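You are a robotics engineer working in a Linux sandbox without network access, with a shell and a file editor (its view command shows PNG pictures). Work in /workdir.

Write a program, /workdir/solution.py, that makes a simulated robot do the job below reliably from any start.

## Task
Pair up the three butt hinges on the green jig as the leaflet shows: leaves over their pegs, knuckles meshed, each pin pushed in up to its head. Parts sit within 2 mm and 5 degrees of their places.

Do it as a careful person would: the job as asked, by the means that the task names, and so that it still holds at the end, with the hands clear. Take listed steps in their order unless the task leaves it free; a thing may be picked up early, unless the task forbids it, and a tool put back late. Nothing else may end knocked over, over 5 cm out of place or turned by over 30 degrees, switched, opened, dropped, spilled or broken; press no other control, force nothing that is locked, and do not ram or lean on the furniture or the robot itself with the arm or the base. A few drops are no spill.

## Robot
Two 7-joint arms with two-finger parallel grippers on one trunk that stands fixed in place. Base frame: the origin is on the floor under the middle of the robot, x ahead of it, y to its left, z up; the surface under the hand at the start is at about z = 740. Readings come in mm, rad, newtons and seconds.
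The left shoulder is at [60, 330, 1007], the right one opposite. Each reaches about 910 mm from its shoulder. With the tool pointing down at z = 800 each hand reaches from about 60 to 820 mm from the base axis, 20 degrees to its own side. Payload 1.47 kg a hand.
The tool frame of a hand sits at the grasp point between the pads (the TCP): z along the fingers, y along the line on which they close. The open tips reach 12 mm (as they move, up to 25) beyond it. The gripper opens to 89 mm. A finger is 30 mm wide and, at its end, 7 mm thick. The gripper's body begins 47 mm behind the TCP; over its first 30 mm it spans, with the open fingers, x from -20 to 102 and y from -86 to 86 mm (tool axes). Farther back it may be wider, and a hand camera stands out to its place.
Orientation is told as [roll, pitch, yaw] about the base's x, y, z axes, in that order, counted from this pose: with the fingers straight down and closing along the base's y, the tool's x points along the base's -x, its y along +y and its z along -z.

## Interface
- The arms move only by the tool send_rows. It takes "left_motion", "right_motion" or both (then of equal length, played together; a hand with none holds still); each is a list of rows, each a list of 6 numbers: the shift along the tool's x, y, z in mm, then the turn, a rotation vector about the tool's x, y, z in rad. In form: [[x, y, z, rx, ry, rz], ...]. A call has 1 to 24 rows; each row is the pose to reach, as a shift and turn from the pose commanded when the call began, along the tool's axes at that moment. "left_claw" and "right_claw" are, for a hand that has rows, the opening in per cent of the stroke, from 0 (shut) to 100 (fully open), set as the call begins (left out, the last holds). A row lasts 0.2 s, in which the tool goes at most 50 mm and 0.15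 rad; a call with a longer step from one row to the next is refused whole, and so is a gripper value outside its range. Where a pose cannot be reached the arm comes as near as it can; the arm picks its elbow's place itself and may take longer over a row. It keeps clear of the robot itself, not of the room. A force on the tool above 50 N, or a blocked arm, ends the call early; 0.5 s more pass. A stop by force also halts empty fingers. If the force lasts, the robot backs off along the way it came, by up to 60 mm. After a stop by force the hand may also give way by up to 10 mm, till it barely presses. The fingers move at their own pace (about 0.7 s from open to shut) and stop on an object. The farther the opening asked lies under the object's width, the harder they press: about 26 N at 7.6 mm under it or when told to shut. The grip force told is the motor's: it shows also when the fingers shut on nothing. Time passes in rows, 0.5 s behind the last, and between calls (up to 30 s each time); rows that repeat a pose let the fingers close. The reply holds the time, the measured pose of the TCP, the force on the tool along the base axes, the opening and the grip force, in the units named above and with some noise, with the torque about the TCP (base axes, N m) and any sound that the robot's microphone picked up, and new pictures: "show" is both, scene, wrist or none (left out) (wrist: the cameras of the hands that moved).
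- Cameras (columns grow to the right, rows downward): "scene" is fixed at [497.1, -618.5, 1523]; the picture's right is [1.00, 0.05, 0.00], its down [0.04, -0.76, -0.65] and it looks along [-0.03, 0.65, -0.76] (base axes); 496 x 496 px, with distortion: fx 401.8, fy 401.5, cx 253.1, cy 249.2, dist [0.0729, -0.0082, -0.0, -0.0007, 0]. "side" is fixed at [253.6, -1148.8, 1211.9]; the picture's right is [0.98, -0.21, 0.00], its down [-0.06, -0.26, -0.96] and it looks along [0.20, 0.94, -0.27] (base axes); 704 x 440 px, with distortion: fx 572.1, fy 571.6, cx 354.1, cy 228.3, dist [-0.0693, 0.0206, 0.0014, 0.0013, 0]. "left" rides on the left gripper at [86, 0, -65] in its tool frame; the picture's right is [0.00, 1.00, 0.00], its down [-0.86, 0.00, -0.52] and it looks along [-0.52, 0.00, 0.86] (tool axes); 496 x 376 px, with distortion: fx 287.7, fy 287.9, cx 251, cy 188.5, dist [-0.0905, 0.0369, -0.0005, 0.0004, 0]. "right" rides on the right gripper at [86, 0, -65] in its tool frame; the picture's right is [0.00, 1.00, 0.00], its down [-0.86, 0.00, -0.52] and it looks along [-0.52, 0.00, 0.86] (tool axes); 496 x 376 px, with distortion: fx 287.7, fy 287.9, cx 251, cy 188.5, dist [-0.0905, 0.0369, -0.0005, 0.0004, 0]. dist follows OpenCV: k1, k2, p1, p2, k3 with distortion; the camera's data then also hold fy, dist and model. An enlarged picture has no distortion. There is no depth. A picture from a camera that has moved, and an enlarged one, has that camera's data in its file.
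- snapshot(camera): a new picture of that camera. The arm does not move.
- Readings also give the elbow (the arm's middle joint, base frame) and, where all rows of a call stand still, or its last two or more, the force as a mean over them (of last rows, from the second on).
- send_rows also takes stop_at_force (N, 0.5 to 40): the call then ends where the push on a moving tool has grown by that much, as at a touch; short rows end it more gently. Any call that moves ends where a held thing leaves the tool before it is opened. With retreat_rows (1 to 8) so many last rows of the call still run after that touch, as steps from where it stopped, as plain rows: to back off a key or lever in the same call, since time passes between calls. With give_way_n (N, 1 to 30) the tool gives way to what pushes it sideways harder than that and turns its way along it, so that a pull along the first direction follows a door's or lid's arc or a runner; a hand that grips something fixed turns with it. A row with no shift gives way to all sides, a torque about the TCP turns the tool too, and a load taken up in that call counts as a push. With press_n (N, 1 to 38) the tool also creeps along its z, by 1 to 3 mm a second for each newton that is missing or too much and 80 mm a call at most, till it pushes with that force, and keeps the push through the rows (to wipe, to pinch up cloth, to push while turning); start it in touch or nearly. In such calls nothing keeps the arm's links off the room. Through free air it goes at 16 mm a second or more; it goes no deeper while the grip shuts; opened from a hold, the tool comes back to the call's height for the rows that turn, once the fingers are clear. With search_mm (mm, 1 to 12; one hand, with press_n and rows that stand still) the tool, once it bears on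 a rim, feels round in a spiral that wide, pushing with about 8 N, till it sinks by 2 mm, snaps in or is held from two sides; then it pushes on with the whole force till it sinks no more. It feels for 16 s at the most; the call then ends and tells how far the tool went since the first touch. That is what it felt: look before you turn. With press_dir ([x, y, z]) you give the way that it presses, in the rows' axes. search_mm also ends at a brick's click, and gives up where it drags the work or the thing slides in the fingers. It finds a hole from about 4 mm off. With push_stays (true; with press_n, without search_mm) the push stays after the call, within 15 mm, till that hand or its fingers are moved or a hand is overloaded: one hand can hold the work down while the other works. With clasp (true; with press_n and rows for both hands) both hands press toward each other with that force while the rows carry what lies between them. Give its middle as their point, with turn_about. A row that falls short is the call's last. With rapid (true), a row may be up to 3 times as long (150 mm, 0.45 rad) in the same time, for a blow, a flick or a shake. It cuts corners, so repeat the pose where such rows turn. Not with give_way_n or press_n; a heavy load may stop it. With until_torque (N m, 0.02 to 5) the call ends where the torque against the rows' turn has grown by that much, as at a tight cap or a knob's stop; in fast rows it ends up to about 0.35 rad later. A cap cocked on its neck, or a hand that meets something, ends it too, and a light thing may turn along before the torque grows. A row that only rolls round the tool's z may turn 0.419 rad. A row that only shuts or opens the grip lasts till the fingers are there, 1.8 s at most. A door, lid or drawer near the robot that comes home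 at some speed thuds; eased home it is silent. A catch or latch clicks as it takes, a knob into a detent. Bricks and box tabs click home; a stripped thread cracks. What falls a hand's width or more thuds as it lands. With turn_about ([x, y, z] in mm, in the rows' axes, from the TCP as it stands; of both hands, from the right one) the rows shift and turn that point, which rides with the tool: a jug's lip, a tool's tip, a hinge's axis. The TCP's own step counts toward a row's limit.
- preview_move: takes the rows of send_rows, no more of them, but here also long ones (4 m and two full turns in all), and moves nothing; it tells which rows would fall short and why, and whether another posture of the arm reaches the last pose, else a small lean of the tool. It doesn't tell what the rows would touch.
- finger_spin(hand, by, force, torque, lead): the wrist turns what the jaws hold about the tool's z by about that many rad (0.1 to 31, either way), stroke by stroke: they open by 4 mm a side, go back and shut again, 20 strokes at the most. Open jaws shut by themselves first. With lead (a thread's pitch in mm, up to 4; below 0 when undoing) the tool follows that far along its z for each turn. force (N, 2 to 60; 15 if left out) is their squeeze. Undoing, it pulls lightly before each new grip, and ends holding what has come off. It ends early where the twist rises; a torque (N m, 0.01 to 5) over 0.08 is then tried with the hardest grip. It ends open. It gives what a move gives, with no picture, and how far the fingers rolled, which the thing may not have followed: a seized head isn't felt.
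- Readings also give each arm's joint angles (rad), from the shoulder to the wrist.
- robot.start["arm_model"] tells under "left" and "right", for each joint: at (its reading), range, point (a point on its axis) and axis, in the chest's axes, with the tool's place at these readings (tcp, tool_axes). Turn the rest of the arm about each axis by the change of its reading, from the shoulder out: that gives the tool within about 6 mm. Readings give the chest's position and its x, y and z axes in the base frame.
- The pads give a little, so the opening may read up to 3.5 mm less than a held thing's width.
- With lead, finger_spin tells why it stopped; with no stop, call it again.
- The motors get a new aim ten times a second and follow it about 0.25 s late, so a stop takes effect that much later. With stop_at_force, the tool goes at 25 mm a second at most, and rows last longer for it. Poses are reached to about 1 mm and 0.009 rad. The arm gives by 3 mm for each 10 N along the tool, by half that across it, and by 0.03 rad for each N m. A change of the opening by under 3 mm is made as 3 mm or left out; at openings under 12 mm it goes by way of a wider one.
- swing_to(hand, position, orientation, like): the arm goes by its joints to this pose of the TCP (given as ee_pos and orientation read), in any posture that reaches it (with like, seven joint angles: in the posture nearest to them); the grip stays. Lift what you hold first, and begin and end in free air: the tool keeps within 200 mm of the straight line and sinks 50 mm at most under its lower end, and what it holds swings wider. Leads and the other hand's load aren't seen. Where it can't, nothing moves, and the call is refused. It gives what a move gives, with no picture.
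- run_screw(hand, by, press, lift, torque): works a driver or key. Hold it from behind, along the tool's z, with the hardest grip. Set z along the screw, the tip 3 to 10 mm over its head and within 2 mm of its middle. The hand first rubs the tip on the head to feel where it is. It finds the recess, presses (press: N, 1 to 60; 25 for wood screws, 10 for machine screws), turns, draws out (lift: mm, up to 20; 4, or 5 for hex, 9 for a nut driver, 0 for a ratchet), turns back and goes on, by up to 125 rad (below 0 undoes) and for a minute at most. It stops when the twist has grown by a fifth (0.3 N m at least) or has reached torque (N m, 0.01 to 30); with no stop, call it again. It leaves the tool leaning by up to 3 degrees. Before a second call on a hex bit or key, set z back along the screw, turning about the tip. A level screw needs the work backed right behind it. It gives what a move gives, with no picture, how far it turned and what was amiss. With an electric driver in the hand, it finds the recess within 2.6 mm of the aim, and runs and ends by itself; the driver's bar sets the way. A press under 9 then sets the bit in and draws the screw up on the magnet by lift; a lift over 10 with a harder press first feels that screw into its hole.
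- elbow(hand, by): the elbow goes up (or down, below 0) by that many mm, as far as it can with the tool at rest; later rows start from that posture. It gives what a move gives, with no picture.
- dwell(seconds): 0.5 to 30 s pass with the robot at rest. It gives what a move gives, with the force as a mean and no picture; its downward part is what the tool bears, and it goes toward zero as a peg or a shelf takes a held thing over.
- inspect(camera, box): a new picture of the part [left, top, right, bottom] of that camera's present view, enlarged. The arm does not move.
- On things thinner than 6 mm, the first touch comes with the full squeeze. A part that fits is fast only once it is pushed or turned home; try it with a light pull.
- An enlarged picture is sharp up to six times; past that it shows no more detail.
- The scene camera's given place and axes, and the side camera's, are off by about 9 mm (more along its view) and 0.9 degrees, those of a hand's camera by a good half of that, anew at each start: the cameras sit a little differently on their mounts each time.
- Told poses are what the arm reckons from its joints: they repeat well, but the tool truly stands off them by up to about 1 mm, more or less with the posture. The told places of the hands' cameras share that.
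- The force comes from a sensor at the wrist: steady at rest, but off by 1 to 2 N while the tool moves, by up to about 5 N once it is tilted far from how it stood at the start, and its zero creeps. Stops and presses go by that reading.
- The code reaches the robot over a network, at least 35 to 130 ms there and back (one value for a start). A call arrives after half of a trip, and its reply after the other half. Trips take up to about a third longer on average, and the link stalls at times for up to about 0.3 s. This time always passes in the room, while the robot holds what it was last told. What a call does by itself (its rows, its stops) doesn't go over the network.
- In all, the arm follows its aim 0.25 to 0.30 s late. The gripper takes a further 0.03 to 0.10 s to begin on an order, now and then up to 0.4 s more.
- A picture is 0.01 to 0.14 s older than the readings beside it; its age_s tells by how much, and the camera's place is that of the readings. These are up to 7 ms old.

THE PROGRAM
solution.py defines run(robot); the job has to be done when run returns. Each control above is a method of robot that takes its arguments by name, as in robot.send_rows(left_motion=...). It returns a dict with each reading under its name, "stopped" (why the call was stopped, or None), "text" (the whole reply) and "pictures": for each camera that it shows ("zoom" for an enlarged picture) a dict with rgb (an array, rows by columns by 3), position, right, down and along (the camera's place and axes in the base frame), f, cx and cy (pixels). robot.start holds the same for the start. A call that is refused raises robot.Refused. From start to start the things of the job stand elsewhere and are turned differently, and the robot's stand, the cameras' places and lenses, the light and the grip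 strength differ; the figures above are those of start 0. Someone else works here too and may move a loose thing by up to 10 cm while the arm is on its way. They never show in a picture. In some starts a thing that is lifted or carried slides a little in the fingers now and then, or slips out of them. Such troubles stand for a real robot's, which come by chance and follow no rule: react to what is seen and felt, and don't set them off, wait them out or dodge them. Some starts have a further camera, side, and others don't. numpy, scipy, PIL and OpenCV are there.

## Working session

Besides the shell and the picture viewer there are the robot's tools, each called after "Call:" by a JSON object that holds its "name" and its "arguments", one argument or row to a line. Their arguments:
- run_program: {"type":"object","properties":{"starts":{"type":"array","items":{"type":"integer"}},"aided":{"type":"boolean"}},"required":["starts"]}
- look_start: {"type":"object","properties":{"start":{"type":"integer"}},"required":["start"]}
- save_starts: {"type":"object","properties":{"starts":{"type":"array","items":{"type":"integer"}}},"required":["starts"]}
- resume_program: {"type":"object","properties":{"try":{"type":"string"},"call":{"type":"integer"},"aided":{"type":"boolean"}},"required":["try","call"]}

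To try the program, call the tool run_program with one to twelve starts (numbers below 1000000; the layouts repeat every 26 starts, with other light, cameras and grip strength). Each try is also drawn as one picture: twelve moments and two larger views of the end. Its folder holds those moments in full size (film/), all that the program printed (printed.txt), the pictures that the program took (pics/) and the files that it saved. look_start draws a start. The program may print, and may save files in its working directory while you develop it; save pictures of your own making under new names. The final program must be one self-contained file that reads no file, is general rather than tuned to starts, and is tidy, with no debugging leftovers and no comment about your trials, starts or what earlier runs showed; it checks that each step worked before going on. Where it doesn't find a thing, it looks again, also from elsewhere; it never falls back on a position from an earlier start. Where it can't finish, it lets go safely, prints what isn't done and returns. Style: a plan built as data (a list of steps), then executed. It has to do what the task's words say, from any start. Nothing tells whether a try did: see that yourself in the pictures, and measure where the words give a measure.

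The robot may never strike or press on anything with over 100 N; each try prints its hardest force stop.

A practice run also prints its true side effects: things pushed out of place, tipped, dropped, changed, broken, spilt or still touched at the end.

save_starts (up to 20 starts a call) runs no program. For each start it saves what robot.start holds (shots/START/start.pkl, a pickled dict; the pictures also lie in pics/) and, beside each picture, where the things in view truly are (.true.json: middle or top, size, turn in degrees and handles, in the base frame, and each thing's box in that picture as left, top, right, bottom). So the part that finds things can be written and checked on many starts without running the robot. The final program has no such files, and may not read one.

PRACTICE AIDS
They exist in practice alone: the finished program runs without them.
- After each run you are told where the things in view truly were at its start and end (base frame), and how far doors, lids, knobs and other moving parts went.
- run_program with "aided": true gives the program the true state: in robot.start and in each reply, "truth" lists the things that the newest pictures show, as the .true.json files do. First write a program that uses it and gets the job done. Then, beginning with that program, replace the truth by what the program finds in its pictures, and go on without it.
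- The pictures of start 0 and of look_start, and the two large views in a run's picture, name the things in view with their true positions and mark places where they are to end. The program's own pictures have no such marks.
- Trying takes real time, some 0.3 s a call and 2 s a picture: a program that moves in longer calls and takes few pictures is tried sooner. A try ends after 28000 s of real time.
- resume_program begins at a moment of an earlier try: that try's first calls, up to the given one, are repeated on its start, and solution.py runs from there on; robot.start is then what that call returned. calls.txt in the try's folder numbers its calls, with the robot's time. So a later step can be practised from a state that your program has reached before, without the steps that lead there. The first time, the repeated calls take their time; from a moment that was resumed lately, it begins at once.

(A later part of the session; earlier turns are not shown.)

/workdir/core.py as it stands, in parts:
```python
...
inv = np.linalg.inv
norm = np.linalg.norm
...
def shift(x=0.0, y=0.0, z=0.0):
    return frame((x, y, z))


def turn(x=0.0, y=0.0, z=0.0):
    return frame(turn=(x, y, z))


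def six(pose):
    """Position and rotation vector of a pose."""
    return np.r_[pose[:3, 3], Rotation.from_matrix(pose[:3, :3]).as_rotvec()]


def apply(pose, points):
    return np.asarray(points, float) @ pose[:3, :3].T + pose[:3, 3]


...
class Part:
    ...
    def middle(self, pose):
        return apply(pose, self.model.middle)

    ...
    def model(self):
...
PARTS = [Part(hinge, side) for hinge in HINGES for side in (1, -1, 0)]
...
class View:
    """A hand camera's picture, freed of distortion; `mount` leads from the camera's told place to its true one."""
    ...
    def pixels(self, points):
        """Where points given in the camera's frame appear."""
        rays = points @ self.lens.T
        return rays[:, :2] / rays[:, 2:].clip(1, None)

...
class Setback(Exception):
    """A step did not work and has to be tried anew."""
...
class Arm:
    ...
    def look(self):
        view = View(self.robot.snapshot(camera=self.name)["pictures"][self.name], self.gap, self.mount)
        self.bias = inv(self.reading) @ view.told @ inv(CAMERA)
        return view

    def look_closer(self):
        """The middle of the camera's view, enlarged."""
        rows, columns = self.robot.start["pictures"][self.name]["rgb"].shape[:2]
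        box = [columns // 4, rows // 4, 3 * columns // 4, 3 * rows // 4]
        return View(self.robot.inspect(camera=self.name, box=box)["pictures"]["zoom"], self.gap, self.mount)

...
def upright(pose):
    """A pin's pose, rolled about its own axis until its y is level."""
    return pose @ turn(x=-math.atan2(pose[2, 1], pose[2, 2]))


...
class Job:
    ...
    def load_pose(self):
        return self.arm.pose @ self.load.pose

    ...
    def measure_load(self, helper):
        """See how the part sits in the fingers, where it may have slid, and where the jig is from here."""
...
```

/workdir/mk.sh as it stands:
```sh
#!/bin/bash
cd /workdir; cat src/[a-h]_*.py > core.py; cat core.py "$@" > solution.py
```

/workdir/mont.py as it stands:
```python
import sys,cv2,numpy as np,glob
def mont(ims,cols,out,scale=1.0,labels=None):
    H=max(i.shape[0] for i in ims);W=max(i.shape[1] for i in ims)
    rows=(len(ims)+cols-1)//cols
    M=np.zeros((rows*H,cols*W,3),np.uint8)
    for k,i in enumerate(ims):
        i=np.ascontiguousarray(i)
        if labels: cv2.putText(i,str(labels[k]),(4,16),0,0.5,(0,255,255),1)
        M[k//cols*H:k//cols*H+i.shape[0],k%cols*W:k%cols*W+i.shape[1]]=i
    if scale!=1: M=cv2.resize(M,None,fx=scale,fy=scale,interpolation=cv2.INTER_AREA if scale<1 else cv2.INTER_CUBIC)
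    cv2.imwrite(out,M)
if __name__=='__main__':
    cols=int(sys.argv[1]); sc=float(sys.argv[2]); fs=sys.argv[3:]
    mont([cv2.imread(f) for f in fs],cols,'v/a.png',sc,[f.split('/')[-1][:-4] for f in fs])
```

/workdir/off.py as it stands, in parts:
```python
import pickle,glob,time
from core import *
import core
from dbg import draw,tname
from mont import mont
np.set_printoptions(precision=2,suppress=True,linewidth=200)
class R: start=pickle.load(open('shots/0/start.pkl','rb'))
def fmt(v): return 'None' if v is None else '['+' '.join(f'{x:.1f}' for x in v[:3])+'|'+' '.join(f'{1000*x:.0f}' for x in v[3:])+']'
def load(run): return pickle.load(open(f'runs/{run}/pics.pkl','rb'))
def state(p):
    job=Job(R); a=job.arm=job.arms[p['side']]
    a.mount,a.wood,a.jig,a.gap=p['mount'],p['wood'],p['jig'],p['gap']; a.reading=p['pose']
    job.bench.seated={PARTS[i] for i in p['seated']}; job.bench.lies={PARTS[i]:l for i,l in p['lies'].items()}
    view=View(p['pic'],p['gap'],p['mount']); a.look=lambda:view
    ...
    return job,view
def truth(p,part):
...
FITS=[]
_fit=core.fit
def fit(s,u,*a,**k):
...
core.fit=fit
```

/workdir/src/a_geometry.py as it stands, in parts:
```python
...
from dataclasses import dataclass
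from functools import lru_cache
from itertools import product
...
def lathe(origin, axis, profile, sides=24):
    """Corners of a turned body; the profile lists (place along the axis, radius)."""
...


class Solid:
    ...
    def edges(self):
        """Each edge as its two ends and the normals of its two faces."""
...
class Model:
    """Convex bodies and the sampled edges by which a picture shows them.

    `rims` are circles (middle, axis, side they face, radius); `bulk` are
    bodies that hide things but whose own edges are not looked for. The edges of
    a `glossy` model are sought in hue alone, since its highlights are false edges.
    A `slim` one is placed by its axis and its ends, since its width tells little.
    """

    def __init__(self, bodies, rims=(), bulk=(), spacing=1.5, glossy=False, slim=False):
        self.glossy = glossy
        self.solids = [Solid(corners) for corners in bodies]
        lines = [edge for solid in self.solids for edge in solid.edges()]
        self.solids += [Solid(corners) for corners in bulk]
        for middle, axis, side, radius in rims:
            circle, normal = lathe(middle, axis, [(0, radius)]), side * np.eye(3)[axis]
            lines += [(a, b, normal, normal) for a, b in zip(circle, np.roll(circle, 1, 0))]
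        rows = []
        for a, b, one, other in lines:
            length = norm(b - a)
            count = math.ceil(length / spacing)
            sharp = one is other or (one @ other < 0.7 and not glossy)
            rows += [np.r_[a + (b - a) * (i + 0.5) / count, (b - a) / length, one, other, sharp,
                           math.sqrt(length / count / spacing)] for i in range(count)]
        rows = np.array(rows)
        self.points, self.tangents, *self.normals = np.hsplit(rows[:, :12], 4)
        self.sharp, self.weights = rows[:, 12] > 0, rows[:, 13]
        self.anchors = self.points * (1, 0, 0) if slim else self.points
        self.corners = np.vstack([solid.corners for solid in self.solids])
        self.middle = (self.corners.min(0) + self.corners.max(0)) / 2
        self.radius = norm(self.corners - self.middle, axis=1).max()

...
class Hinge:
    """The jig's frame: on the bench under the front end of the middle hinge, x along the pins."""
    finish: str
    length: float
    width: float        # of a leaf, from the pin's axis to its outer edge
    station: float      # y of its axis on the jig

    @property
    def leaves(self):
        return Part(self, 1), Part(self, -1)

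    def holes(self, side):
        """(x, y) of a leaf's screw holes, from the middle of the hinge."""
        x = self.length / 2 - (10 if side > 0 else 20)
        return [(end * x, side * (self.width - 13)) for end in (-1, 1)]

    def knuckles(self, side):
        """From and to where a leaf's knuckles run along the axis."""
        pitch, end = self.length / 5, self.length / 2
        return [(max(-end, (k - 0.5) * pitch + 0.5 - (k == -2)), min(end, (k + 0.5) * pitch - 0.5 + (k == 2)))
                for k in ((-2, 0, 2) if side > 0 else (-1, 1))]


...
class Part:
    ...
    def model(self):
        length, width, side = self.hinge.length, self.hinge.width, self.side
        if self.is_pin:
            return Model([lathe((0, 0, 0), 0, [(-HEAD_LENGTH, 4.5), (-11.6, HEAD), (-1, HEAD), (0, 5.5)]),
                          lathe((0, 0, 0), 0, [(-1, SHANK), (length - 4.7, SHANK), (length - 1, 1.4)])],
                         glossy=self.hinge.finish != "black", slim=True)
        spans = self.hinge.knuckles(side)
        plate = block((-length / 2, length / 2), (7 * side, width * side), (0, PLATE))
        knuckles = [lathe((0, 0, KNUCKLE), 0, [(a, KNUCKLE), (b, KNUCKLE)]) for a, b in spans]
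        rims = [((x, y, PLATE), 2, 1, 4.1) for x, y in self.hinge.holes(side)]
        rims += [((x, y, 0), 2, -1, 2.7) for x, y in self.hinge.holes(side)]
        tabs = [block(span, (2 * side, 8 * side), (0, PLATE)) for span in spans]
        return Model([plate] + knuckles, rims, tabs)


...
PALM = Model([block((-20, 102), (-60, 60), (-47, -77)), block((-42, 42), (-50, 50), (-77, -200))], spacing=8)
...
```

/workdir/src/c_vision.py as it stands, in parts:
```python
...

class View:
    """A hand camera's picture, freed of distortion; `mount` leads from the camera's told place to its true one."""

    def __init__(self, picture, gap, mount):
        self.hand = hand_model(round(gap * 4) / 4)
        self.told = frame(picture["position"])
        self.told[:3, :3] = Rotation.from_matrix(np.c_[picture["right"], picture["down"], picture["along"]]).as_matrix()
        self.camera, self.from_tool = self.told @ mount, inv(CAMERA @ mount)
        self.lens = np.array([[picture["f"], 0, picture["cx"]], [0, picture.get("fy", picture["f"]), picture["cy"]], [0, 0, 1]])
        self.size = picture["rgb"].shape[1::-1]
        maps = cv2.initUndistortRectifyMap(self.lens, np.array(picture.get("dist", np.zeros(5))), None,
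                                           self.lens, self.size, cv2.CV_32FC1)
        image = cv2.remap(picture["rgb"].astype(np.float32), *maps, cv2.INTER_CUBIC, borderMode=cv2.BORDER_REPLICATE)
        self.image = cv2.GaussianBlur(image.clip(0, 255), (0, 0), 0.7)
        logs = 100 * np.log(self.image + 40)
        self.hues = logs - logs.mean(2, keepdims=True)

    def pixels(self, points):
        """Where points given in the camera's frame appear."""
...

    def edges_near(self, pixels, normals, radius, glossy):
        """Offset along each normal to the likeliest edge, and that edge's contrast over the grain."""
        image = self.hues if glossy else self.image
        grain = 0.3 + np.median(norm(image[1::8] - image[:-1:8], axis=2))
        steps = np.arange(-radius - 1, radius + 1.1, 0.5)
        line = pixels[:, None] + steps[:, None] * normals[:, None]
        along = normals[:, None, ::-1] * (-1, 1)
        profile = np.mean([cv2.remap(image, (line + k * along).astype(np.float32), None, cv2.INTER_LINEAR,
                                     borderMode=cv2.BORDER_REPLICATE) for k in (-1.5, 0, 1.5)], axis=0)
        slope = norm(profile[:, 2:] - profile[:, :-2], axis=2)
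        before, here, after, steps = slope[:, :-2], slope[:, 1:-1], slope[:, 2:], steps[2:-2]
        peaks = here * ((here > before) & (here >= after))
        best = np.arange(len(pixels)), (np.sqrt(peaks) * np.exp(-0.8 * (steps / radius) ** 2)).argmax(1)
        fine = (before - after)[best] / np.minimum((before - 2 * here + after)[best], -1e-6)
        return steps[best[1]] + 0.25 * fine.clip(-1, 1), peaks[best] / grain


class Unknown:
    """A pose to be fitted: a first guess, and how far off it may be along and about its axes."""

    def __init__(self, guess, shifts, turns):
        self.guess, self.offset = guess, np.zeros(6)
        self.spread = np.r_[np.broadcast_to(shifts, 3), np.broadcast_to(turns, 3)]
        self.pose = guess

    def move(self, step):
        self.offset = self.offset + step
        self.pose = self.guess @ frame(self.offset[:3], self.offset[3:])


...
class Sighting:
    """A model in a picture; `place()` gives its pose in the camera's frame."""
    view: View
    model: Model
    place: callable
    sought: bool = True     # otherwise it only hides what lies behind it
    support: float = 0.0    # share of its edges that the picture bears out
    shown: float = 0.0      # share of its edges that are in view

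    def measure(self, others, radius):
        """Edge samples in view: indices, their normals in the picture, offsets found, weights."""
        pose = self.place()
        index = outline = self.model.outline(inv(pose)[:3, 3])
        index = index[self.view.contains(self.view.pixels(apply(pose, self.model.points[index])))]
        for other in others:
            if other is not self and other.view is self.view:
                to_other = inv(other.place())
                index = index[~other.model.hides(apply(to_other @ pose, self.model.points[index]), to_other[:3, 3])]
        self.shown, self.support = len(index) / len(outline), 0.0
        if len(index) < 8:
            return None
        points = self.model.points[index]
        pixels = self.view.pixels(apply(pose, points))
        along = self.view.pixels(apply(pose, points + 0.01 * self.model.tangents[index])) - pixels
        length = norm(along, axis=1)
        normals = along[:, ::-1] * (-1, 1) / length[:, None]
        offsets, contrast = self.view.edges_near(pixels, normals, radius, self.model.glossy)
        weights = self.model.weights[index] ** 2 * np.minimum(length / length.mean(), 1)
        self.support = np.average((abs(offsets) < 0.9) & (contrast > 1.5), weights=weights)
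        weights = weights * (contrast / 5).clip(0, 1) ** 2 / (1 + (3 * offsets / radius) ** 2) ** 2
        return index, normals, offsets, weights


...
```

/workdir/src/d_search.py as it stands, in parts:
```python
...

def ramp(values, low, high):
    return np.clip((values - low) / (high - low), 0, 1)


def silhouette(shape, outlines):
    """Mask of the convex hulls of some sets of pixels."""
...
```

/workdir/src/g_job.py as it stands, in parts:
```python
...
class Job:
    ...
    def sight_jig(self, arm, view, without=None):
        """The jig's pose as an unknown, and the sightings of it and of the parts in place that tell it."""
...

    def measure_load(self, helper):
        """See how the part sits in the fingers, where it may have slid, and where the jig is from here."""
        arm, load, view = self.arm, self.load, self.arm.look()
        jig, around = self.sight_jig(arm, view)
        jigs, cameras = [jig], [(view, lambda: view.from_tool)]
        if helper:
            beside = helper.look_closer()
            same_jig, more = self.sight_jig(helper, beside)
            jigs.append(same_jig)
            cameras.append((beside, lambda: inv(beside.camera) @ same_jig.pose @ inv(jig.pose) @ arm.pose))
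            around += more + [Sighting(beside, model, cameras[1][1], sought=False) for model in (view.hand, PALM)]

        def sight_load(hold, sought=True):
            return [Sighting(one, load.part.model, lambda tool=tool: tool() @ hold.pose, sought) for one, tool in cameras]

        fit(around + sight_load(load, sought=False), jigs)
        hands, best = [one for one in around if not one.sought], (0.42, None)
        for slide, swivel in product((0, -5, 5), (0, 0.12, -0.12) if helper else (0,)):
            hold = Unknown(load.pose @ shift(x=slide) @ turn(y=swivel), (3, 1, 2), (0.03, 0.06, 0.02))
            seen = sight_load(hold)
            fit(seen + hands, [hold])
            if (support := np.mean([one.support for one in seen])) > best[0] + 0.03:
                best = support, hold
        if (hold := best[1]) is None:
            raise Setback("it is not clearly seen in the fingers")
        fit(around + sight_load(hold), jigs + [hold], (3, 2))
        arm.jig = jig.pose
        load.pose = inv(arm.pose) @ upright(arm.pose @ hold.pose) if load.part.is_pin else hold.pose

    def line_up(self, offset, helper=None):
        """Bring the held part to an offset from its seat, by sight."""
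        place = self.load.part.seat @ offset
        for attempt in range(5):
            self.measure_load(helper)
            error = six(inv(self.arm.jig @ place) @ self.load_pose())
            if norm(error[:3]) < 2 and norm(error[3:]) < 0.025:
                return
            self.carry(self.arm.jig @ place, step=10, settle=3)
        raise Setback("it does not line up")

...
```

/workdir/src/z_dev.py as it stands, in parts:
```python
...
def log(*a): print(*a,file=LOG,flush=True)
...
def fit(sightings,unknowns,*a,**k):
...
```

View /workdir/v/a.png

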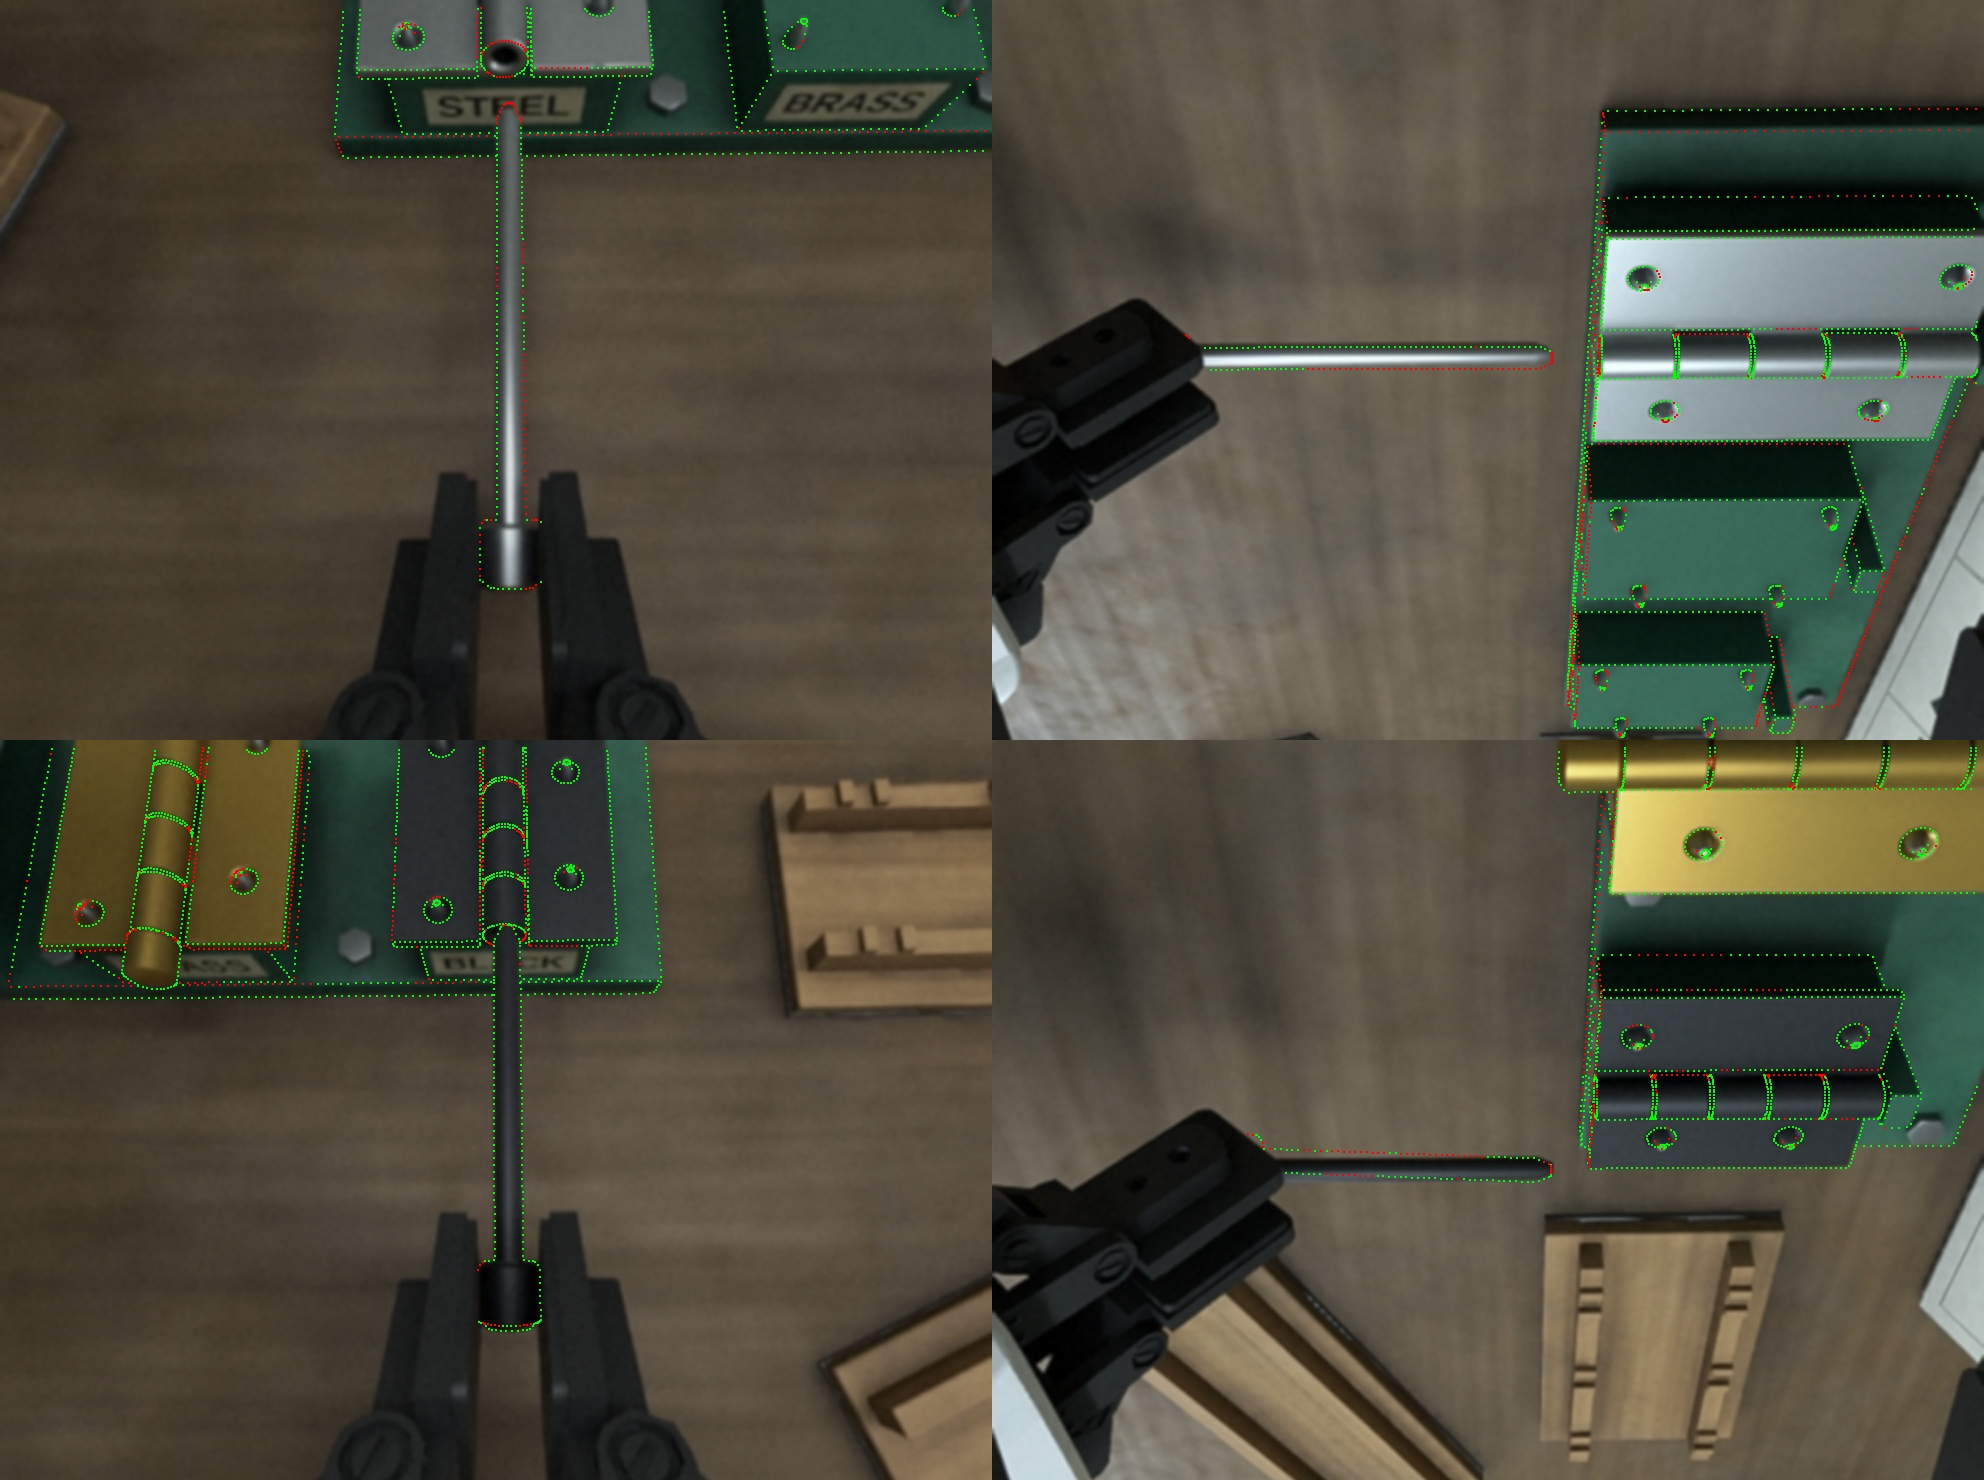

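```bash
cd /workdir && cat t2.py; cat > t3.py <<'E'
from off import *
import sys
for run in sys.argv[1:]:
    P=load(run)
    for i,p in enumerate(P):
        if p['who']!='measure_load' or not p['load'] or not PARTS[p['load'][0]].is_pin or p['pic']['rgb'].shape[1]!=496: continue
        q=P[i+1]; part=PARTS[p['load'][0]]
        for glossy in (False,True):
            job,view=state(p); h=job.arms[q['side']]; h.mount,h.wood,h.jig,h.gap=q['mount'],q['wood'],q['jig'],q['gap']
            hv=View(q['pic'],q['gap'],q['mount']); h.look_closer=lambda:hv
            part.model.glossy=glossy; FITS.clear()
            try: job.measure_load(h)
            except Setback as e: print(e); continue
            pose=job.load_pose(); t=truth(p,part)
            print(run,p['call'],part,glossy,fmt(six(inv(job.arm.jig@part.seat)@pose)),'inhand',fmt(six(inv(p['load'][1])@job.load.pose)),' '.join(f'{s.support:.2f}' for s in FITS[-1][0][-2:]),t and (np.array(t['centre'])-part.middle(pose)).round(1))
E
python3 t3.py 018_start5
```

```text
from off import *
for part in PARTS[::3]+PARTS[2:3]:
    print(part,[round(apply(part.flat@g.pose,hand_model(round(g.width+g.spare)).corners)[:,2].min()-740,1) for g in [grips(part)[i] for i in ((8,9,11,13,15,24,25) if part.side else (0,1,15,28))]])
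# held pins, single view
for run in ('014_start3','014_start4','014_start5','014_start8'):
    prev=None
    for p in load(run):
        if p['who']!='measure_load': prev=None; continue
        job,view=state(p); part=job.load.part
        if not part.is_pin: continue
        if prev is None: base=job.load.pose@shift(1)
        prev=1
        t=truth(p,part); out=[]
        for sp in (((1,1,.5),(.01,.008,.02)),((3,1,2),(.01,.08,.02))):
            hold=Unknown(base,*sp); seen=Sighting(view,part.model,lambda:view.from_tool@hold.pose)
            fit([seen,view.sight_hand()],[hold]); out.append(f'{fmt(hold.offset)} {seen.support:.2f}')
        print(run[4:],p['call'],part,*out,(np.array(t['centre'])-part.middle(p['pose']@base)).round(1))
018_start5 84 steel pin False [-107.8 1.1 25.2|3 97 -1] inhand [4.8 0.7 0.9|-2 94 -7] 0.62 0.35 [-5.4 -1.4 -1. ]
018_start5 84 steel pin True [-112.0 0.5 25.4|2 32 4] inhand [0.6 0.1 1.1|-2 29 -3] 0.66 0.53 [-1.4 -0.9 -4. ]
it is not clearly seen in the fingers
it is not clearly seen in the fingers
018_start5 87 steel pin False [-116.1 -0.4 -1.4|2 15 -8] inhand [-4.2 0.7 -0.8|1 10 -4] 0.61 0.81 [ 2.3  0.2 -1.3]
018_start5 87 steel pin True [-112.2 -1.1 -0.9|2 4 -4] inhand [-0.2 0.1 -0.3|1 -1 -0] 0.63 0.63 [-1.7  0.8 -2.3]
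it is not clearly seen in the fingers
it is not clearly seen in the fingers
018_start5 159 brass pin False [-99.4 0.2 23.4|1 11 9] inhand [-0.4 -0.3 0.5|8 9 14] 0.88 0.63 [-0.   0.6 -2.3]
018_start5 159 brass pin True [-99.1 -0.1 24.0|1 17 11] inhand [-0.0 -0.6 1.2|8 15 16] 0.74 0.97 [-0.3  0.8 -2.8]
it is not clearly seen in the fingers
it is not clearly seen in the fingers
018_start5 162 brass pin False [-103.7 -0.1 -0.6|-1 5 1] inhand [-4.2 0.2 -0.7|1 4 -1] 0.68 0.86 [ 3.2  0.1 -1.7]
018_start5 162 brass pin True [-99.6 -0.4 -0.1|-1 -4 4] inhand [-0.1 -0.0 -0.2|1 -5 2] 0.79 0.93 [-0.9  0.3 -2.6]
it is not clearly seen in the fingers
it is not clearly seen in the fingers
018_start5 269 black pin False [-87.5 -0.7 23.8|1 -23 -1] inhand [0.5 0.0 0.1|1 -25 -6] 0.91 0.54 [-0.2  0.1 -0.4]
018_start5 269 black pin True [-88.4 -0.2 19.6|1 23 -14] inhand [-0.4 0.5 -4.0|1 21 -19] 0.60 0.43 [ 0.8 -0.   5.1]
it is not clearly seen in the fingers
it is not clearly seen in the fingers
018_start5 272 black pin False [-87.8 -0.0 0.8|1 11 -2] inhand [0.0 -0.0 0.9|2 13 1] 0.93 0.65 [-0.7  0.2 -0.3]
018_start5 272 black pin True [-88.8 0.4 -2.9|1 64 -7] inhand [-0.9 0.4 -2.7|2 66 -4] 0.56 0.42 [ 0.3 -0.   5. ]
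it is not clearly seen in the fingers
it is not clearly seen in the fingers
```

```bash
cd /workdir && cat > t4.py <<'E'
from off import *
import sys
rows=[]
for run in sys.argv[1:]:
    P=load(run)
    for i,p in enumerate(P[:-1]):
        if p['who']!='measure_load' or not p['load'] or not PARTS[p['load'][0]].is_pin or P[i+1]['side']==p['side'] or P[i+1]['who']!='measure_load' or p['pic']['f']>400: continue
        q=P[i+1]; hv=View(q['pic'],q['gap'],q['mount'])
        c=hv.pixels(apply(inv(hv.camera)@p['pose']@p['load'][1],[(45,0,0)]))[0].astype(int)
        box=np.s_[c[1]-22:c[1]+22,max(0,c[0]-125):max(0,c[0]-125)+250]
        rows.append(np.hstack([hv.image[box][...,::-1],(hv.hues[box][...,::-1]*6+128).clip(0,255)]))
cv2.imwrite('v/a.png',cv2.resize(np.vstack(rows).astype('uint8'),None,fx=3,fy=3,interpolation=cv2.INTER_CUBIC))
E
python3 t4.py 018_start5
```

```text
(no output)
```

View /workdir/v/a.png

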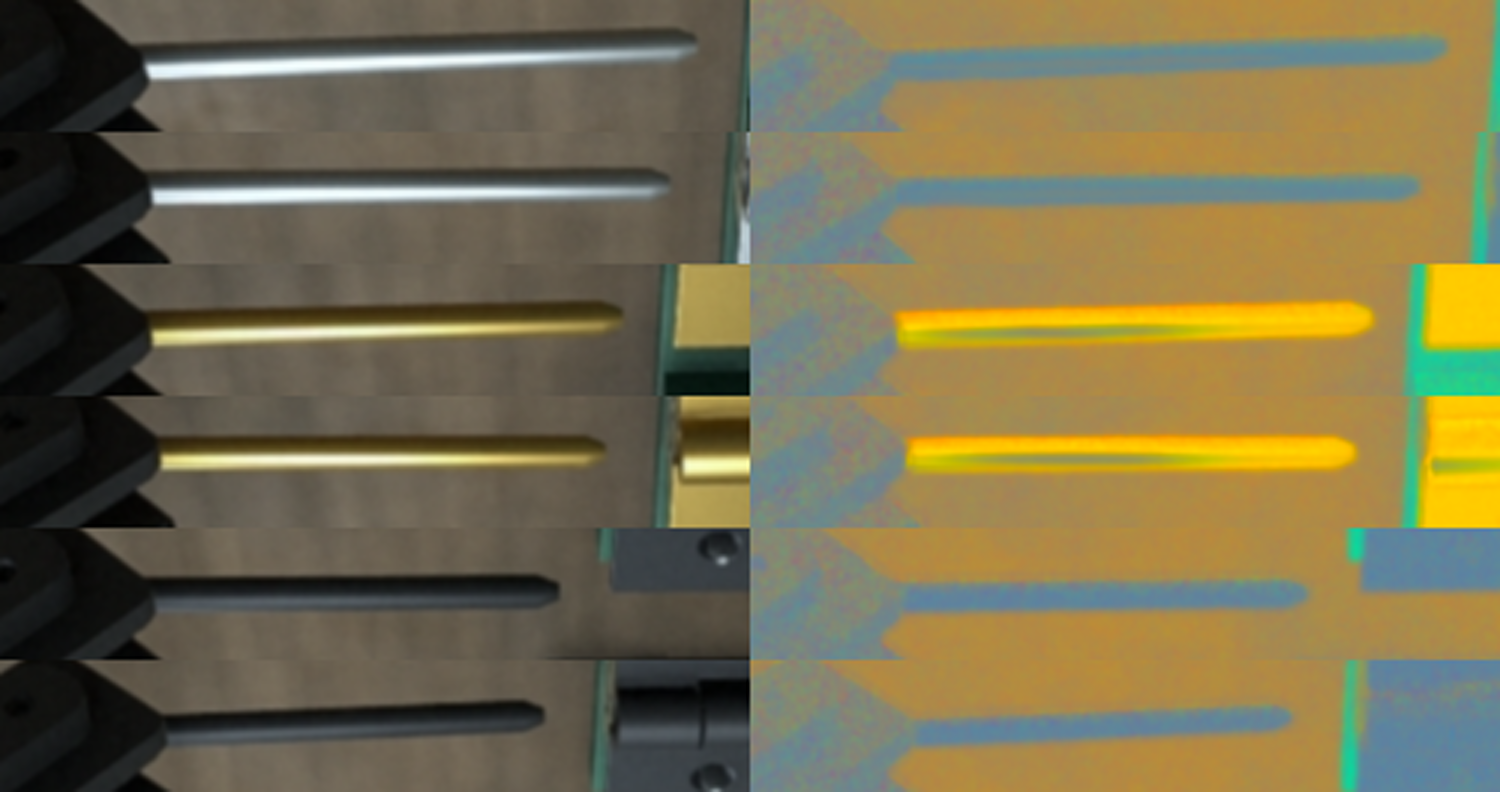

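```bash
cd /workdir && python3 - <<'E'
s=open('src/c_vision.py').read()
s=s.replace('''        self.hues = logs - logs.mean(2, keepdims=True)
''','''        self.hues = logs - logs.mean(2, keepdims=True)
        self.off_wood = abs(self.hues - np.median(self.hues[::4, ::4], axis=(0, 1)))
''')
s=s.replace('''    def edges_near(self, pixels, normals, radius, glossy):
        """Offset along each normal to the likeliest edge, and that edge's contrast over the grain."""
        image = self.hues if glossy else self.image
''','''    def edges_near(self, pixels, normals, radius, glossy, over_wood):
        """Offset along each normal to the likeliest edge, and that edge's contrast over the grain.

        With `over_wood`, only edges count at which the normal leads out onto the bench's hue.
        """
        image = self.off_wood if over_wood else self.hues if glossy else self.image
''')
s=s.replace('''        slope = norm(profile[:, 2:] - profile[:, :-2], axis=2)
''','''        slope = norm((profile[:, :-2] - profile[:, 2:]).clip(0 if over_wood else -np.inf), axis=2)
''')
s=s.replace('''    sought: bool = True     # otherwise it only hides what lies behind it
''','''    sought: bool = True     # otherwise it only hides what lies behind it
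    over_wood: bool = False  # a slim model with nothing but bench behind it
''')
s=s.replace('''        offsets, contrast = self.view.edges_near(pixels, normals, radius, self.model.glossy)
''','''        if self.over_wood:
            outward = pixels - self.view.pixels(apply(pose, self.model.anchors[index]))
            normals[(outward * normals).sum(1) < 0] *= -1
        offsets, contrast = self.view.edges_near(pixels, normals, radius, self.model.glossy, self.over_wood)
''')
open('src/c_vision.py','w').write(s)
s=open('src/g_job.py').read()
s=s.replace('''            return [Sighting(one, load.part.model, lambda tool=tool: tool() @ hold.pose, sought) for one, tool in cameras]
''','''            return [Sighting(one, load.part.model, lambda tool=tool: tool() @ hold.pose, sought, one is not view)
                    for one, tool in cameras]
''')
open('src/g_job.py','w').write(s)
E
./mk.sh src/z_dev.py
cat > t3.py <<'E'
from off import *
import sys
for run in sys.argv[1:]:
    P=load(run)
    for i,p in enumerate(P[:-1]):
        if p['who']!='measure_load' or not p['load'] or not PARTS[p['load'][0]].is_pin or p['pic']['f']>400: continue
        q=P[i+1]; part=PARTS[p['load'][0]]; base=None
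        for d in (np.eye(4),shift(4,0,3),turn(y=.08),shift(-5,0,-4)@turn(y=.15),shift(0,0,5)@turn(y=-.15)):
            job,view=state(p); h=job.arms[q['side']]; h.mount,h.wood,h.jig,h.gap=q['mount'],q['wood'],q['jig'],q['gap']
            hv=View(q['pic'],q['gap'],q['mount']); h.look_closer=lambda:hv
            FITS.clear(); job.load.pose=job.load.pose@d
            try: job.measure_load(h)
            except Setback as e: print('     ',e); continue
            pose=job.load_pose(); t=truth(p,part)
            if base is None:
                base=job.load.pose
                print(run,p['call'],part,fmt(six(inv(job.arm.jig@part.seat)@pose)),'inhand',fmt(six(inv(p['load'][1])@job.load.pose)),' '.join(f'{s.support:.2f}' for s in FITS[-1][0][-2:]),t and (np.array(t['centre'])-part.middle(pose)).round(1))
            else: print('      ',fmt(six(inv(base)@job.load.pose)),' '.join(f'{s.support:.2f}' for s in FITS[-1][0][-2:]))
E
python3 t3.py 018_start5
```

```text
018_start5 84 steel pin [-111.8 0.5 25.4|2 27 3] inhand [0.8 0.1 1.1|-2 24 -3] 0.62 0.53 [-1.5 -0.9 -4.2]
       [-2.3 0.0 0.4|0 29 -1] 0.61 0.59
       [-0.2 0.0 -0.0|0 26 -2] 0.64 0.56
       [-6.1 -0.0 -0.5|0 18 -0] 0.61 0.48
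      it is not clearly seen in the fingers
018_start5 87 steel pin [-112.1 -1.0 -0.4|2 5 -4] inhand [-0.2 0.1 0.1|1 -0 -0] 0.60 0.50 [-1.7  0.7 -2.7]
       [0.1 0.1 0.6|0 33 -2] 0.65 0.62
       [-0.1 -0.0 -0.4|0 21 -0] 0.69 0.58
       [-0.2 -0.1 -1.0|-0 14 1] 0.69 0.50
      it is not clearly seen in the fingers
018_start5 159 brass pin [-99.1 -0.1 24.0|1 17 11] inhand [-0.0 -0.6 1.2|8 15 16] 0.74 0.97 [-0.3  0.8 -2.8]
       [-0.7 0.1 0.2|0 3 -1] 0.73 1.00
       [0.0 0.0 -0.0|0 -0 -0] 0.74 0.97
       [-0.7 0.1 -4.9|0 -19 -2] 0.96 0.45
      it is not clearly seen in the fingers
018_start5 162 brass pin [-99.6 -0.4 -0.1|-1 -4 4] inhand [-0.1 -0.0 -0.2|1 -5 2] 0.80 0.93 [-0.9  0.3 -2.5]
       [-0.4 0.0 0.2|0 2 0] 0.80 0.95
       [0.0 0.0 -0.0|-0 -1 -0] 0.79 0.93
       [-0.6 0.1 -5.2|-0 -18 -3] 0.94 0.45
      it is not clearly seen in the fingers
018_start5 269 black pin [-87.4 -0.8 25.6|0 10 -1] inhand [0.6 0.0 1.9|1 8 -6] 0.87 0.50 [-0.3  0.1 -1.2]
       [-0.3 -0.0 1.5|0 -1 -0] 0.78 0.51
       [-0.1 0.0 0.1|0 1 -0] 0.85 0.50
       [-0.6 -0.0 -5.3|0 3 -0] 0.91 0.00
       [-0.2 -0.0 1.5|0 -0 -0] 0.79 0.51
018_start5 272 black pin [-87.5 -0.0 3.2|1 58 -1] inhand [0.4 -0.1 3.4|2 60 1] 0.88 0.54 [-1.   0.2 -1.3]
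       [-0.9 0.0 0.2|0 3 -1] 0.80 0.55
       [0.1 0.0 0.1|0 2 -0] 0.88 0.54
       [-9.3 0.0 -0.5|0 -10 -0] 0.75 0.56
       [0.4 0.0 1.7|0 -5 -1] 0.81 0.49
```

```bash
cd /workdir && python3 - <<'E'
s=open('src/c_vision.py').read()
s=s.replace('''        self.off_wood = abs(self.hues - np.median(self.hues[::4, ::4], axis=(0, 1)))
''','')
old=s[s.index("    def edges_near"):s.index("class Unknown")]
new='''    @cached_property
    def ridges(self):
        """Brightest along the middle of bands as wide as an enlarged pin that differ from the bench in hue."""
        odd = norm(self.hues - np.median(self.hues[::4, ::4], axis=(0, 1)), axis=2)
        return (cv2.GaussianBlur(odd, (0, 0), 3.5) - cv2.GaussianBlur(odd, (0, 0), 9)).clip(0)

    def edges_near(self, pixels, normals, radius, cue):
        """Offset along each normal to the likeliest edge or ridge, and its contrast over the grain."""
        image = {"colour": self.image, "hue": self.hues}[cue] if cue != "ridge" else self.ridges
        steps = np.arange(-radius - 1, radius + 1.1, 0.5)
        line = pixels[:, None] + steps[:, None] * normals[:, None]
        along = normals[:, None, ::-1] * (-1, 1)
        profile = np.mean([cv2.remap(image, (line + k * along).astype(np.float32), None, cv2.INTER_LINEAR,
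                                     borderMode=cv2.BORDER_REPLICATE) for k in (-1.5, 0, 1.5)], axis=0)
        if cue == "ridge":
            slope = profile[:, 1:-1]
        else:
            slope = norm(profile[:, 2:] - profile[:, :-2], axis=2) / (0.3 + np.median(norm(image[1::8] - image[:-1:8], axis=2)))
        before, here, after, steps = slope[:, :-2], slope[:, 1:-1], slope[:, 2:], steps[2:-2]
        peaks = here * ((here > before) & (here >= after))
        best = np.arange(len(pixels)), (np.sqrt(peaks) * np.exp(-0.8 * (steps / radius) ** 2)).argmax(1)
        fine = (before - after)[best] / np.minimum((before - 2 * here + after)[best], -1e-6)
        return steps[best[1]] + 0.25 * fine.clip(-1, 1), peaks[best]


'''
s=s.replace(old,new)
s=s.replace('''    over_wood: bool = False  # a slim model with nothing but bench behind it
''','')
s=s.replace('''        if self.over_wood:
            outward = pixels - self.view.pixels(apply(pose, self.model.anchors[index]))
            normals[(outward * normals).sum(1) < 0] *= -1
        offsets, contrast = self.view.edges_near(pixels, normals, radius, self.model.glossy, self.over_wood)
''','''        radius *= 4 if self.model.cue == "ridge" else 1
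        offsets, contrast = self.view.edges_near(pixels, normals, radius, self.model.cue)
''')
open('src/c_vision.py','w').write(s)
s=open('src/a_geometry.py').read()
s=s.replace("from functools import lru_cache","from functools import cached_property, lru_cache")
s=s.replace('''    bodies that hide things but whose own edges are not looked for. The edges of
    a `glossy` model are sought in hue alone, since its highlights are false edges.
    A `slim` one is placed by its axis and its ends, since its width tells little.
''','''    bodies that hide things but whose own edges are not looked for. `cue` tells how
    an edge shows: as a step in colour, as one in hue alone (where highlights would be
    false edges) or as a ridge. A `slim` model is placed by its axis and its ends.
''')
s=s.replace('''spacing=1.5, glossy=False, slim=False):
        self.glossy = glossy''','''spacing=1.5, cue="colour", slim=False):
        self.cue = cue''')
s=s.replace("(one @ other < 0.7 and not glossy)",'(one @ other < 0.7 and cue == "colour")')
s=s.replace('''glossy=self.hinge.finish != "black", slim=True)''','''cue="colour" if self.hinge.finish == "black" else "hue", slim=True)''')
s=s.replace('''    @property
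    @lru_cache(maxsize=None)
    def model(self):''','''    @property
    @lru_cache(maxsize=None)
    def centre_line(self):
        """Of a pin's shank."""
        return Model([lathe((0, 0, 0), 0, [(10, 0.02), (self.hinge.length - 8, 0.02)], 4)], cue="ridge")

    @property
    @lru_cache(maxsize=None)
    def model(self):''')
open('src/a_geometry.py','w').write(s)
s=open('src/g_job.py').read()
old=s[s.index("    def measure_load"):s.index("    def line_up")]
new='''    def measure_load(self, helper):
        """See how the part sits in the fingers, where it may have slid, and where the jig is from here."""
        arm, load, view = self.arm, self.load, self.arm.look()
        jig, around = self.sight_jig(arm, view)
        jigs, cameras = [jig], [(view, load.part.model, lambda: view.from_tool)]
        if helper:
            beside = helper.look_closer()
            same_jig, more = self.sight_jig(helper, beside)
            jigs.append(same_jig)
            cameras.append((beside, load.part.centre_line,
                            lambda: inv(beside.camera) @ same_jig.pose @ inv(jig.pose) @ arm.pose))
            around += more + [Sighting(beside, model, cameras[1][2], sought=False) for model in (view.hand, PALM)]

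        def sight_load(hold, sought=True):
            return [Sighting(one, model, lambda tool=tool: tool() @ hold.pose, sought) for one, model, tool in cameras]

        fit(around + sight_load(load, sought=False), jigs)
        hands, best = [one for one in around if not one.sought], (0.42, None)
        for slide in (0, -5, 5):
            hold = Unknown(load.pose @ shift(x=slide), (3, 1, 2), (0.03, 0.06, 0.02))
            seen = sight_load(hold)
            fit(seen + hands, [hold])
            if (support := np.mean([one.support for one in seen])) > best[0] + 0.03:
                best = support, hold
        if (hold := best[1]) is None:
            raise Setback("it is not clearly seen in the fingers")
        fit(around + sight_load(hold), jigs + [hold], (3, 2))
        arm.jig = jig.pose
        load.pose = inv(arm.pose) @ upright(arm.pose @ hold.pose) if load.part.is_pin else hold.pose

'''
open('src/g_job.py','w').write(s.replace(old,new))
E
./mk.sh src/z_dev.py; python3 t3.py 018_start5
```

```text
018_start5 84 steel pin [-111.9 0.5 25.2|2 34 3] inhand [0.7 0.1 0.9|-2 32 -4] 0.63 1.00 [-1.5 -0.9 -3.6]
       [2.3 0.1 0.3|0 3 -2] 0.60 1.00
       [-0.0 0.0 0.1|0 1 -0] 0.63 1.00
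       [-7.7 -0.0 -0.2|0 -0 -0] 0.58 1.00
       [0.0 0.0 0.2|0 1 -0] 0.64 1.00
018_start5 87 steel pin [-112.2 -1.0 -0.9|2 7 -4] inhand [-0.2 0.1 -0.4|1 3 -1] 0.58 1.00 [-1.7  0.7 -2.1]
       [5.1 0.4 0.6|0 7 -5] 0.58 1.00
       [0.0 0.0 0.1|0 2 -0] 0.58 1.00
       [-5.8 -0.2 -0.3|0 -3 3] 0.56 1.00
       [0.5 0.1 0.4|0 2 -0] 0.53 1.00
018_start5 159 brass pin [-99.5 0.0 21.2|1 -17 10] inhand [-0.4 -0.5 -1.6|8 -19 14] 0.89 0.95 [ 0.1  0.8 -1.2]
       [3.4 0.2 0.1|-0 1 -4] 0.79 0.98
       [0.0 -0.0 0.0|0 0 0] 0.90 0.95
       [-0.1 -0.1 -0.2|0 -2 1] 0.92 0.94
       [0.0 0.2 0.3|-0 3 -3] 0.87 0.95
018_start5 162 brass pin [-99.9 -0.3 -3.2|-1 -39 3] inhand [-0.5 0.1 -3.3|1 -40 1] 0.93 0.87 [-0.6  0.2 -0.8]
       [4.9 0.0 -0.2|0 -5 0] 0.77 0.96
       [0.0 0.0 0.0|-0 1 -0] 0.92 0.86
       [-0.0 -0.0 -0.1|-0 -1 -0] 0.93 0.87
       [1.7 -0.0 0.0|0 -2 1] 0.82 0.89
018_start5 269 black pin [-87.5 -0.8 26.5|0 9 -0] inhand [0.4 -0.0 2.8|1 7 -6] 0.80 1.00 [-0.1  0.1 -2.1]
       [-0.1 0.0 0.1|0 1 -0] 0.79 1.00
       [-0.0 0.0 0.1|0 1 -0] 0.79 1.00
       [-0.0 -0.0 -0.1|-0 -0 0] 0.78 1.00
       [0.3 0.0 0.1|0 1 -0] 0.84 1.00
018_start5 272 black pin [-87.4 -0.0 4.3|1 57 -2] inhand [0.4 -0.0 4.4|2 59 1] 0.80 1.00 [-1.   0.3 -2.4]
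       [-0.3 0.0 0.1|0 2 -0] 0.81 1.00
       [-0.2 0.0 0.0|0 1 -0] 0.80 1.00
       [-4.6 0.0 -0.1|0 -2 -0] 0.75 1.00
       [0.3 0.0 0.1|-0 1 0] 0.83 1.00
```

```bash
cd /workdir && python3 - <<'E'
s=open('src/c_vision.py').read()
old=s[s.index("    @cached_property"):s.index("    def edges_near")]
new='''    @cached_property
    def ridges(self):
        """Brightest along the middle of bands, as wide as an enlarged pin, that stand out from their ground."""
        ground = cv2.medianBlur(self.image.astype(np.uint8), 41) + 40.0
        change = 100 * np.log((self.image + 40) / ground)
        odd = ramp(norm(change - 0.85 * change.mean(2, keepdims=True), axis=2), 4, 10)
        return 10 * cv2.GaussianBlur(odd, (0, 0), 3.5).astype(np.float32)

'''
s=s.replace(old,new)
s=s.replace('''class View:''','''def ramp(values, low, high):
    return np.clip((values - low) / (high - low), 0, 1)


class View:''')
open('src/c_vision.py','w').write(s)
s=open('src/d_search.py').read()
s=s.replace('''def ramp(values, low, high):
    return np.clip((values - low) / (high - low), 0, 1)


''','')
open('src/d_search.py','w').write(s)
E
./mk.sh src/z_dev.py; python3 t3.py 018_start5
cat > t4.py <<'E'
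from off import *
import sys
rows=[]
for run in sys.argv[1:]:
    P=load(run)
    for i,p in enumerate(P[:-1]):
        if p['who']!='measure_load' or not p['load'] or not PARTS[p['load'][0]].is_pin or P[i+1]['side']==p['side'] or P[i+1]['who']!='measure_load' or p['pic']['f']>400: continue
        q=P[i+1]; hv=View(q['pic'],q['gap'],q['mount'])
        c=hv.pixels(apply(inv(hv.camera)@p['pose']@p['load'][1],[(45,0,0)]))[0].astype(int)
        box=np.s_[c[1]-22:c[1]+22,max(0,c[0]-125):max(0,c[0]-125)+250]
        ground = cv2.medianBlur(hv.image.astype(np.uint8), 41) + 40.0
        change = 100 * np.log((hv.image + 40) / ground)
        odd = ramp(norm(change - 0.85 * change.mean(2, keepdims=True), axis=2), 4, 10)
        rows.append(np.hstack([hv.image[box][...,::-1],np.dstack([odd[box]*255]*3)]))
cv2.imwrite('v/a.png',cv2.resize(np.vstack(rows).astype('uint8'),None,fx=3,fy=3,interpolation=cv2.INTER_CUBIC))
E
python3 t4.py 018_start5
```

```text
018_start5 84 steel pin [-112.0 0.7 24.8|2 42 1] inhand [0.6 0.2 0.6|-2 40 -6] 0.65 1.00 [-1.4 -0.9 -2.9]
       [2.2 0.1 0.3|0 2 -1] 0.63 1.00
       [-0.0 0.0 0.1|0 1 -1] 0.64 1.00
       [-0.0 0.1 -0.2|0 -0 -1] 0.68 1.00
       [0.0 0.0 0.2|-0 1 0] 0.65 1.00
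018_start5 87 steel pin [-112.4 -1.0 -1.4|2 12 -5] inhand [-0.3 0.2 -0.9|1 7 -2] 0.68 1.00 [-1.6  0.7 -1.4]
       [5.9 0.4 0.7|0 6 -4] 0.58 1.00
       [0.0 0.0 0.1|0 2 -0] 0.65 1.00
       [-0.0 -0.0 -0.2|-0 0 0] 0.68 1.00
       [0.2 0.1 0.4|0 2 -0] 0.67 1.00
018_start5 159 brass pin [-99.1 -0.0 23.6|1 13 10] inhand [-0.0 -0.5 0.8|8 10 15] 0.79 1.00 [-0.3  0.8 -2.6]
       [0.0 0.1 0.2|0 2 -1] 0.85 1.00
       [-0.0 -0.0 0.0|-0 -0 0] 0.77 1.00
       [-11.2 0.2 0.1|0 1 -2] 0.83 1.00
       [0.0 0.2 0.3|0 4 -3] 0.84 1.00
018_start5 162 brass pin [-99.6 -0.4 -0.6|-1 -11 4] inhand [-0.1 -0.0 -0.7|1 -12 2] 0.83 1.00 [-0.9  0.3 -2.3]
       [-0.0 0.0 0.1|-0 -0 -0] 0.82 1.00
       [-0.0 0.0 -0.0|-0 -1 -0] 0.82 1.00
       [-0.3 -0.0 -0.2|0 -2 0] 0.84 1.00
       [-0.2 -0.0 0.0|0 -2 1] 0.82 1.00
018_start5 269 black pin [-87.3 -0.8 25.7|0 6 -0] inhand [0.7 0.0 2.0|1 4 -6] 0.84 1.00 [-0.4  0.1 -1.4]
       [-0.3 0.0 0.1|0 0 -0] 0.83 1.00
       [-0.2 0.0 -0.0|0 -0 -0] 0.86 1.00
       [-0.3 0.0 -0.1|0 -1 -0] 0.85 1.00
       [0.0 -0.0 0.1|-0 1 0] 0.84 1.00
018_start5 272 black pin [-87.4 -0.0 3.5|1 55 -2] inhand [0.5 -0.0 3.6|2 57 1] 0.89 1.00 [-1.   0.3 -1.6]
       [-0.2 0.0 0.1|0 1 -0] 0.84 1.00
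       [-0.1 0.0 0.1|0 1 -0] 0.88 1.00
       [-0.2 -0.0 -0.1|-0 -1 0] 0.84 1.00
       [0.1 0.0 0.1|0 1 -0] 0.85 1.00
```

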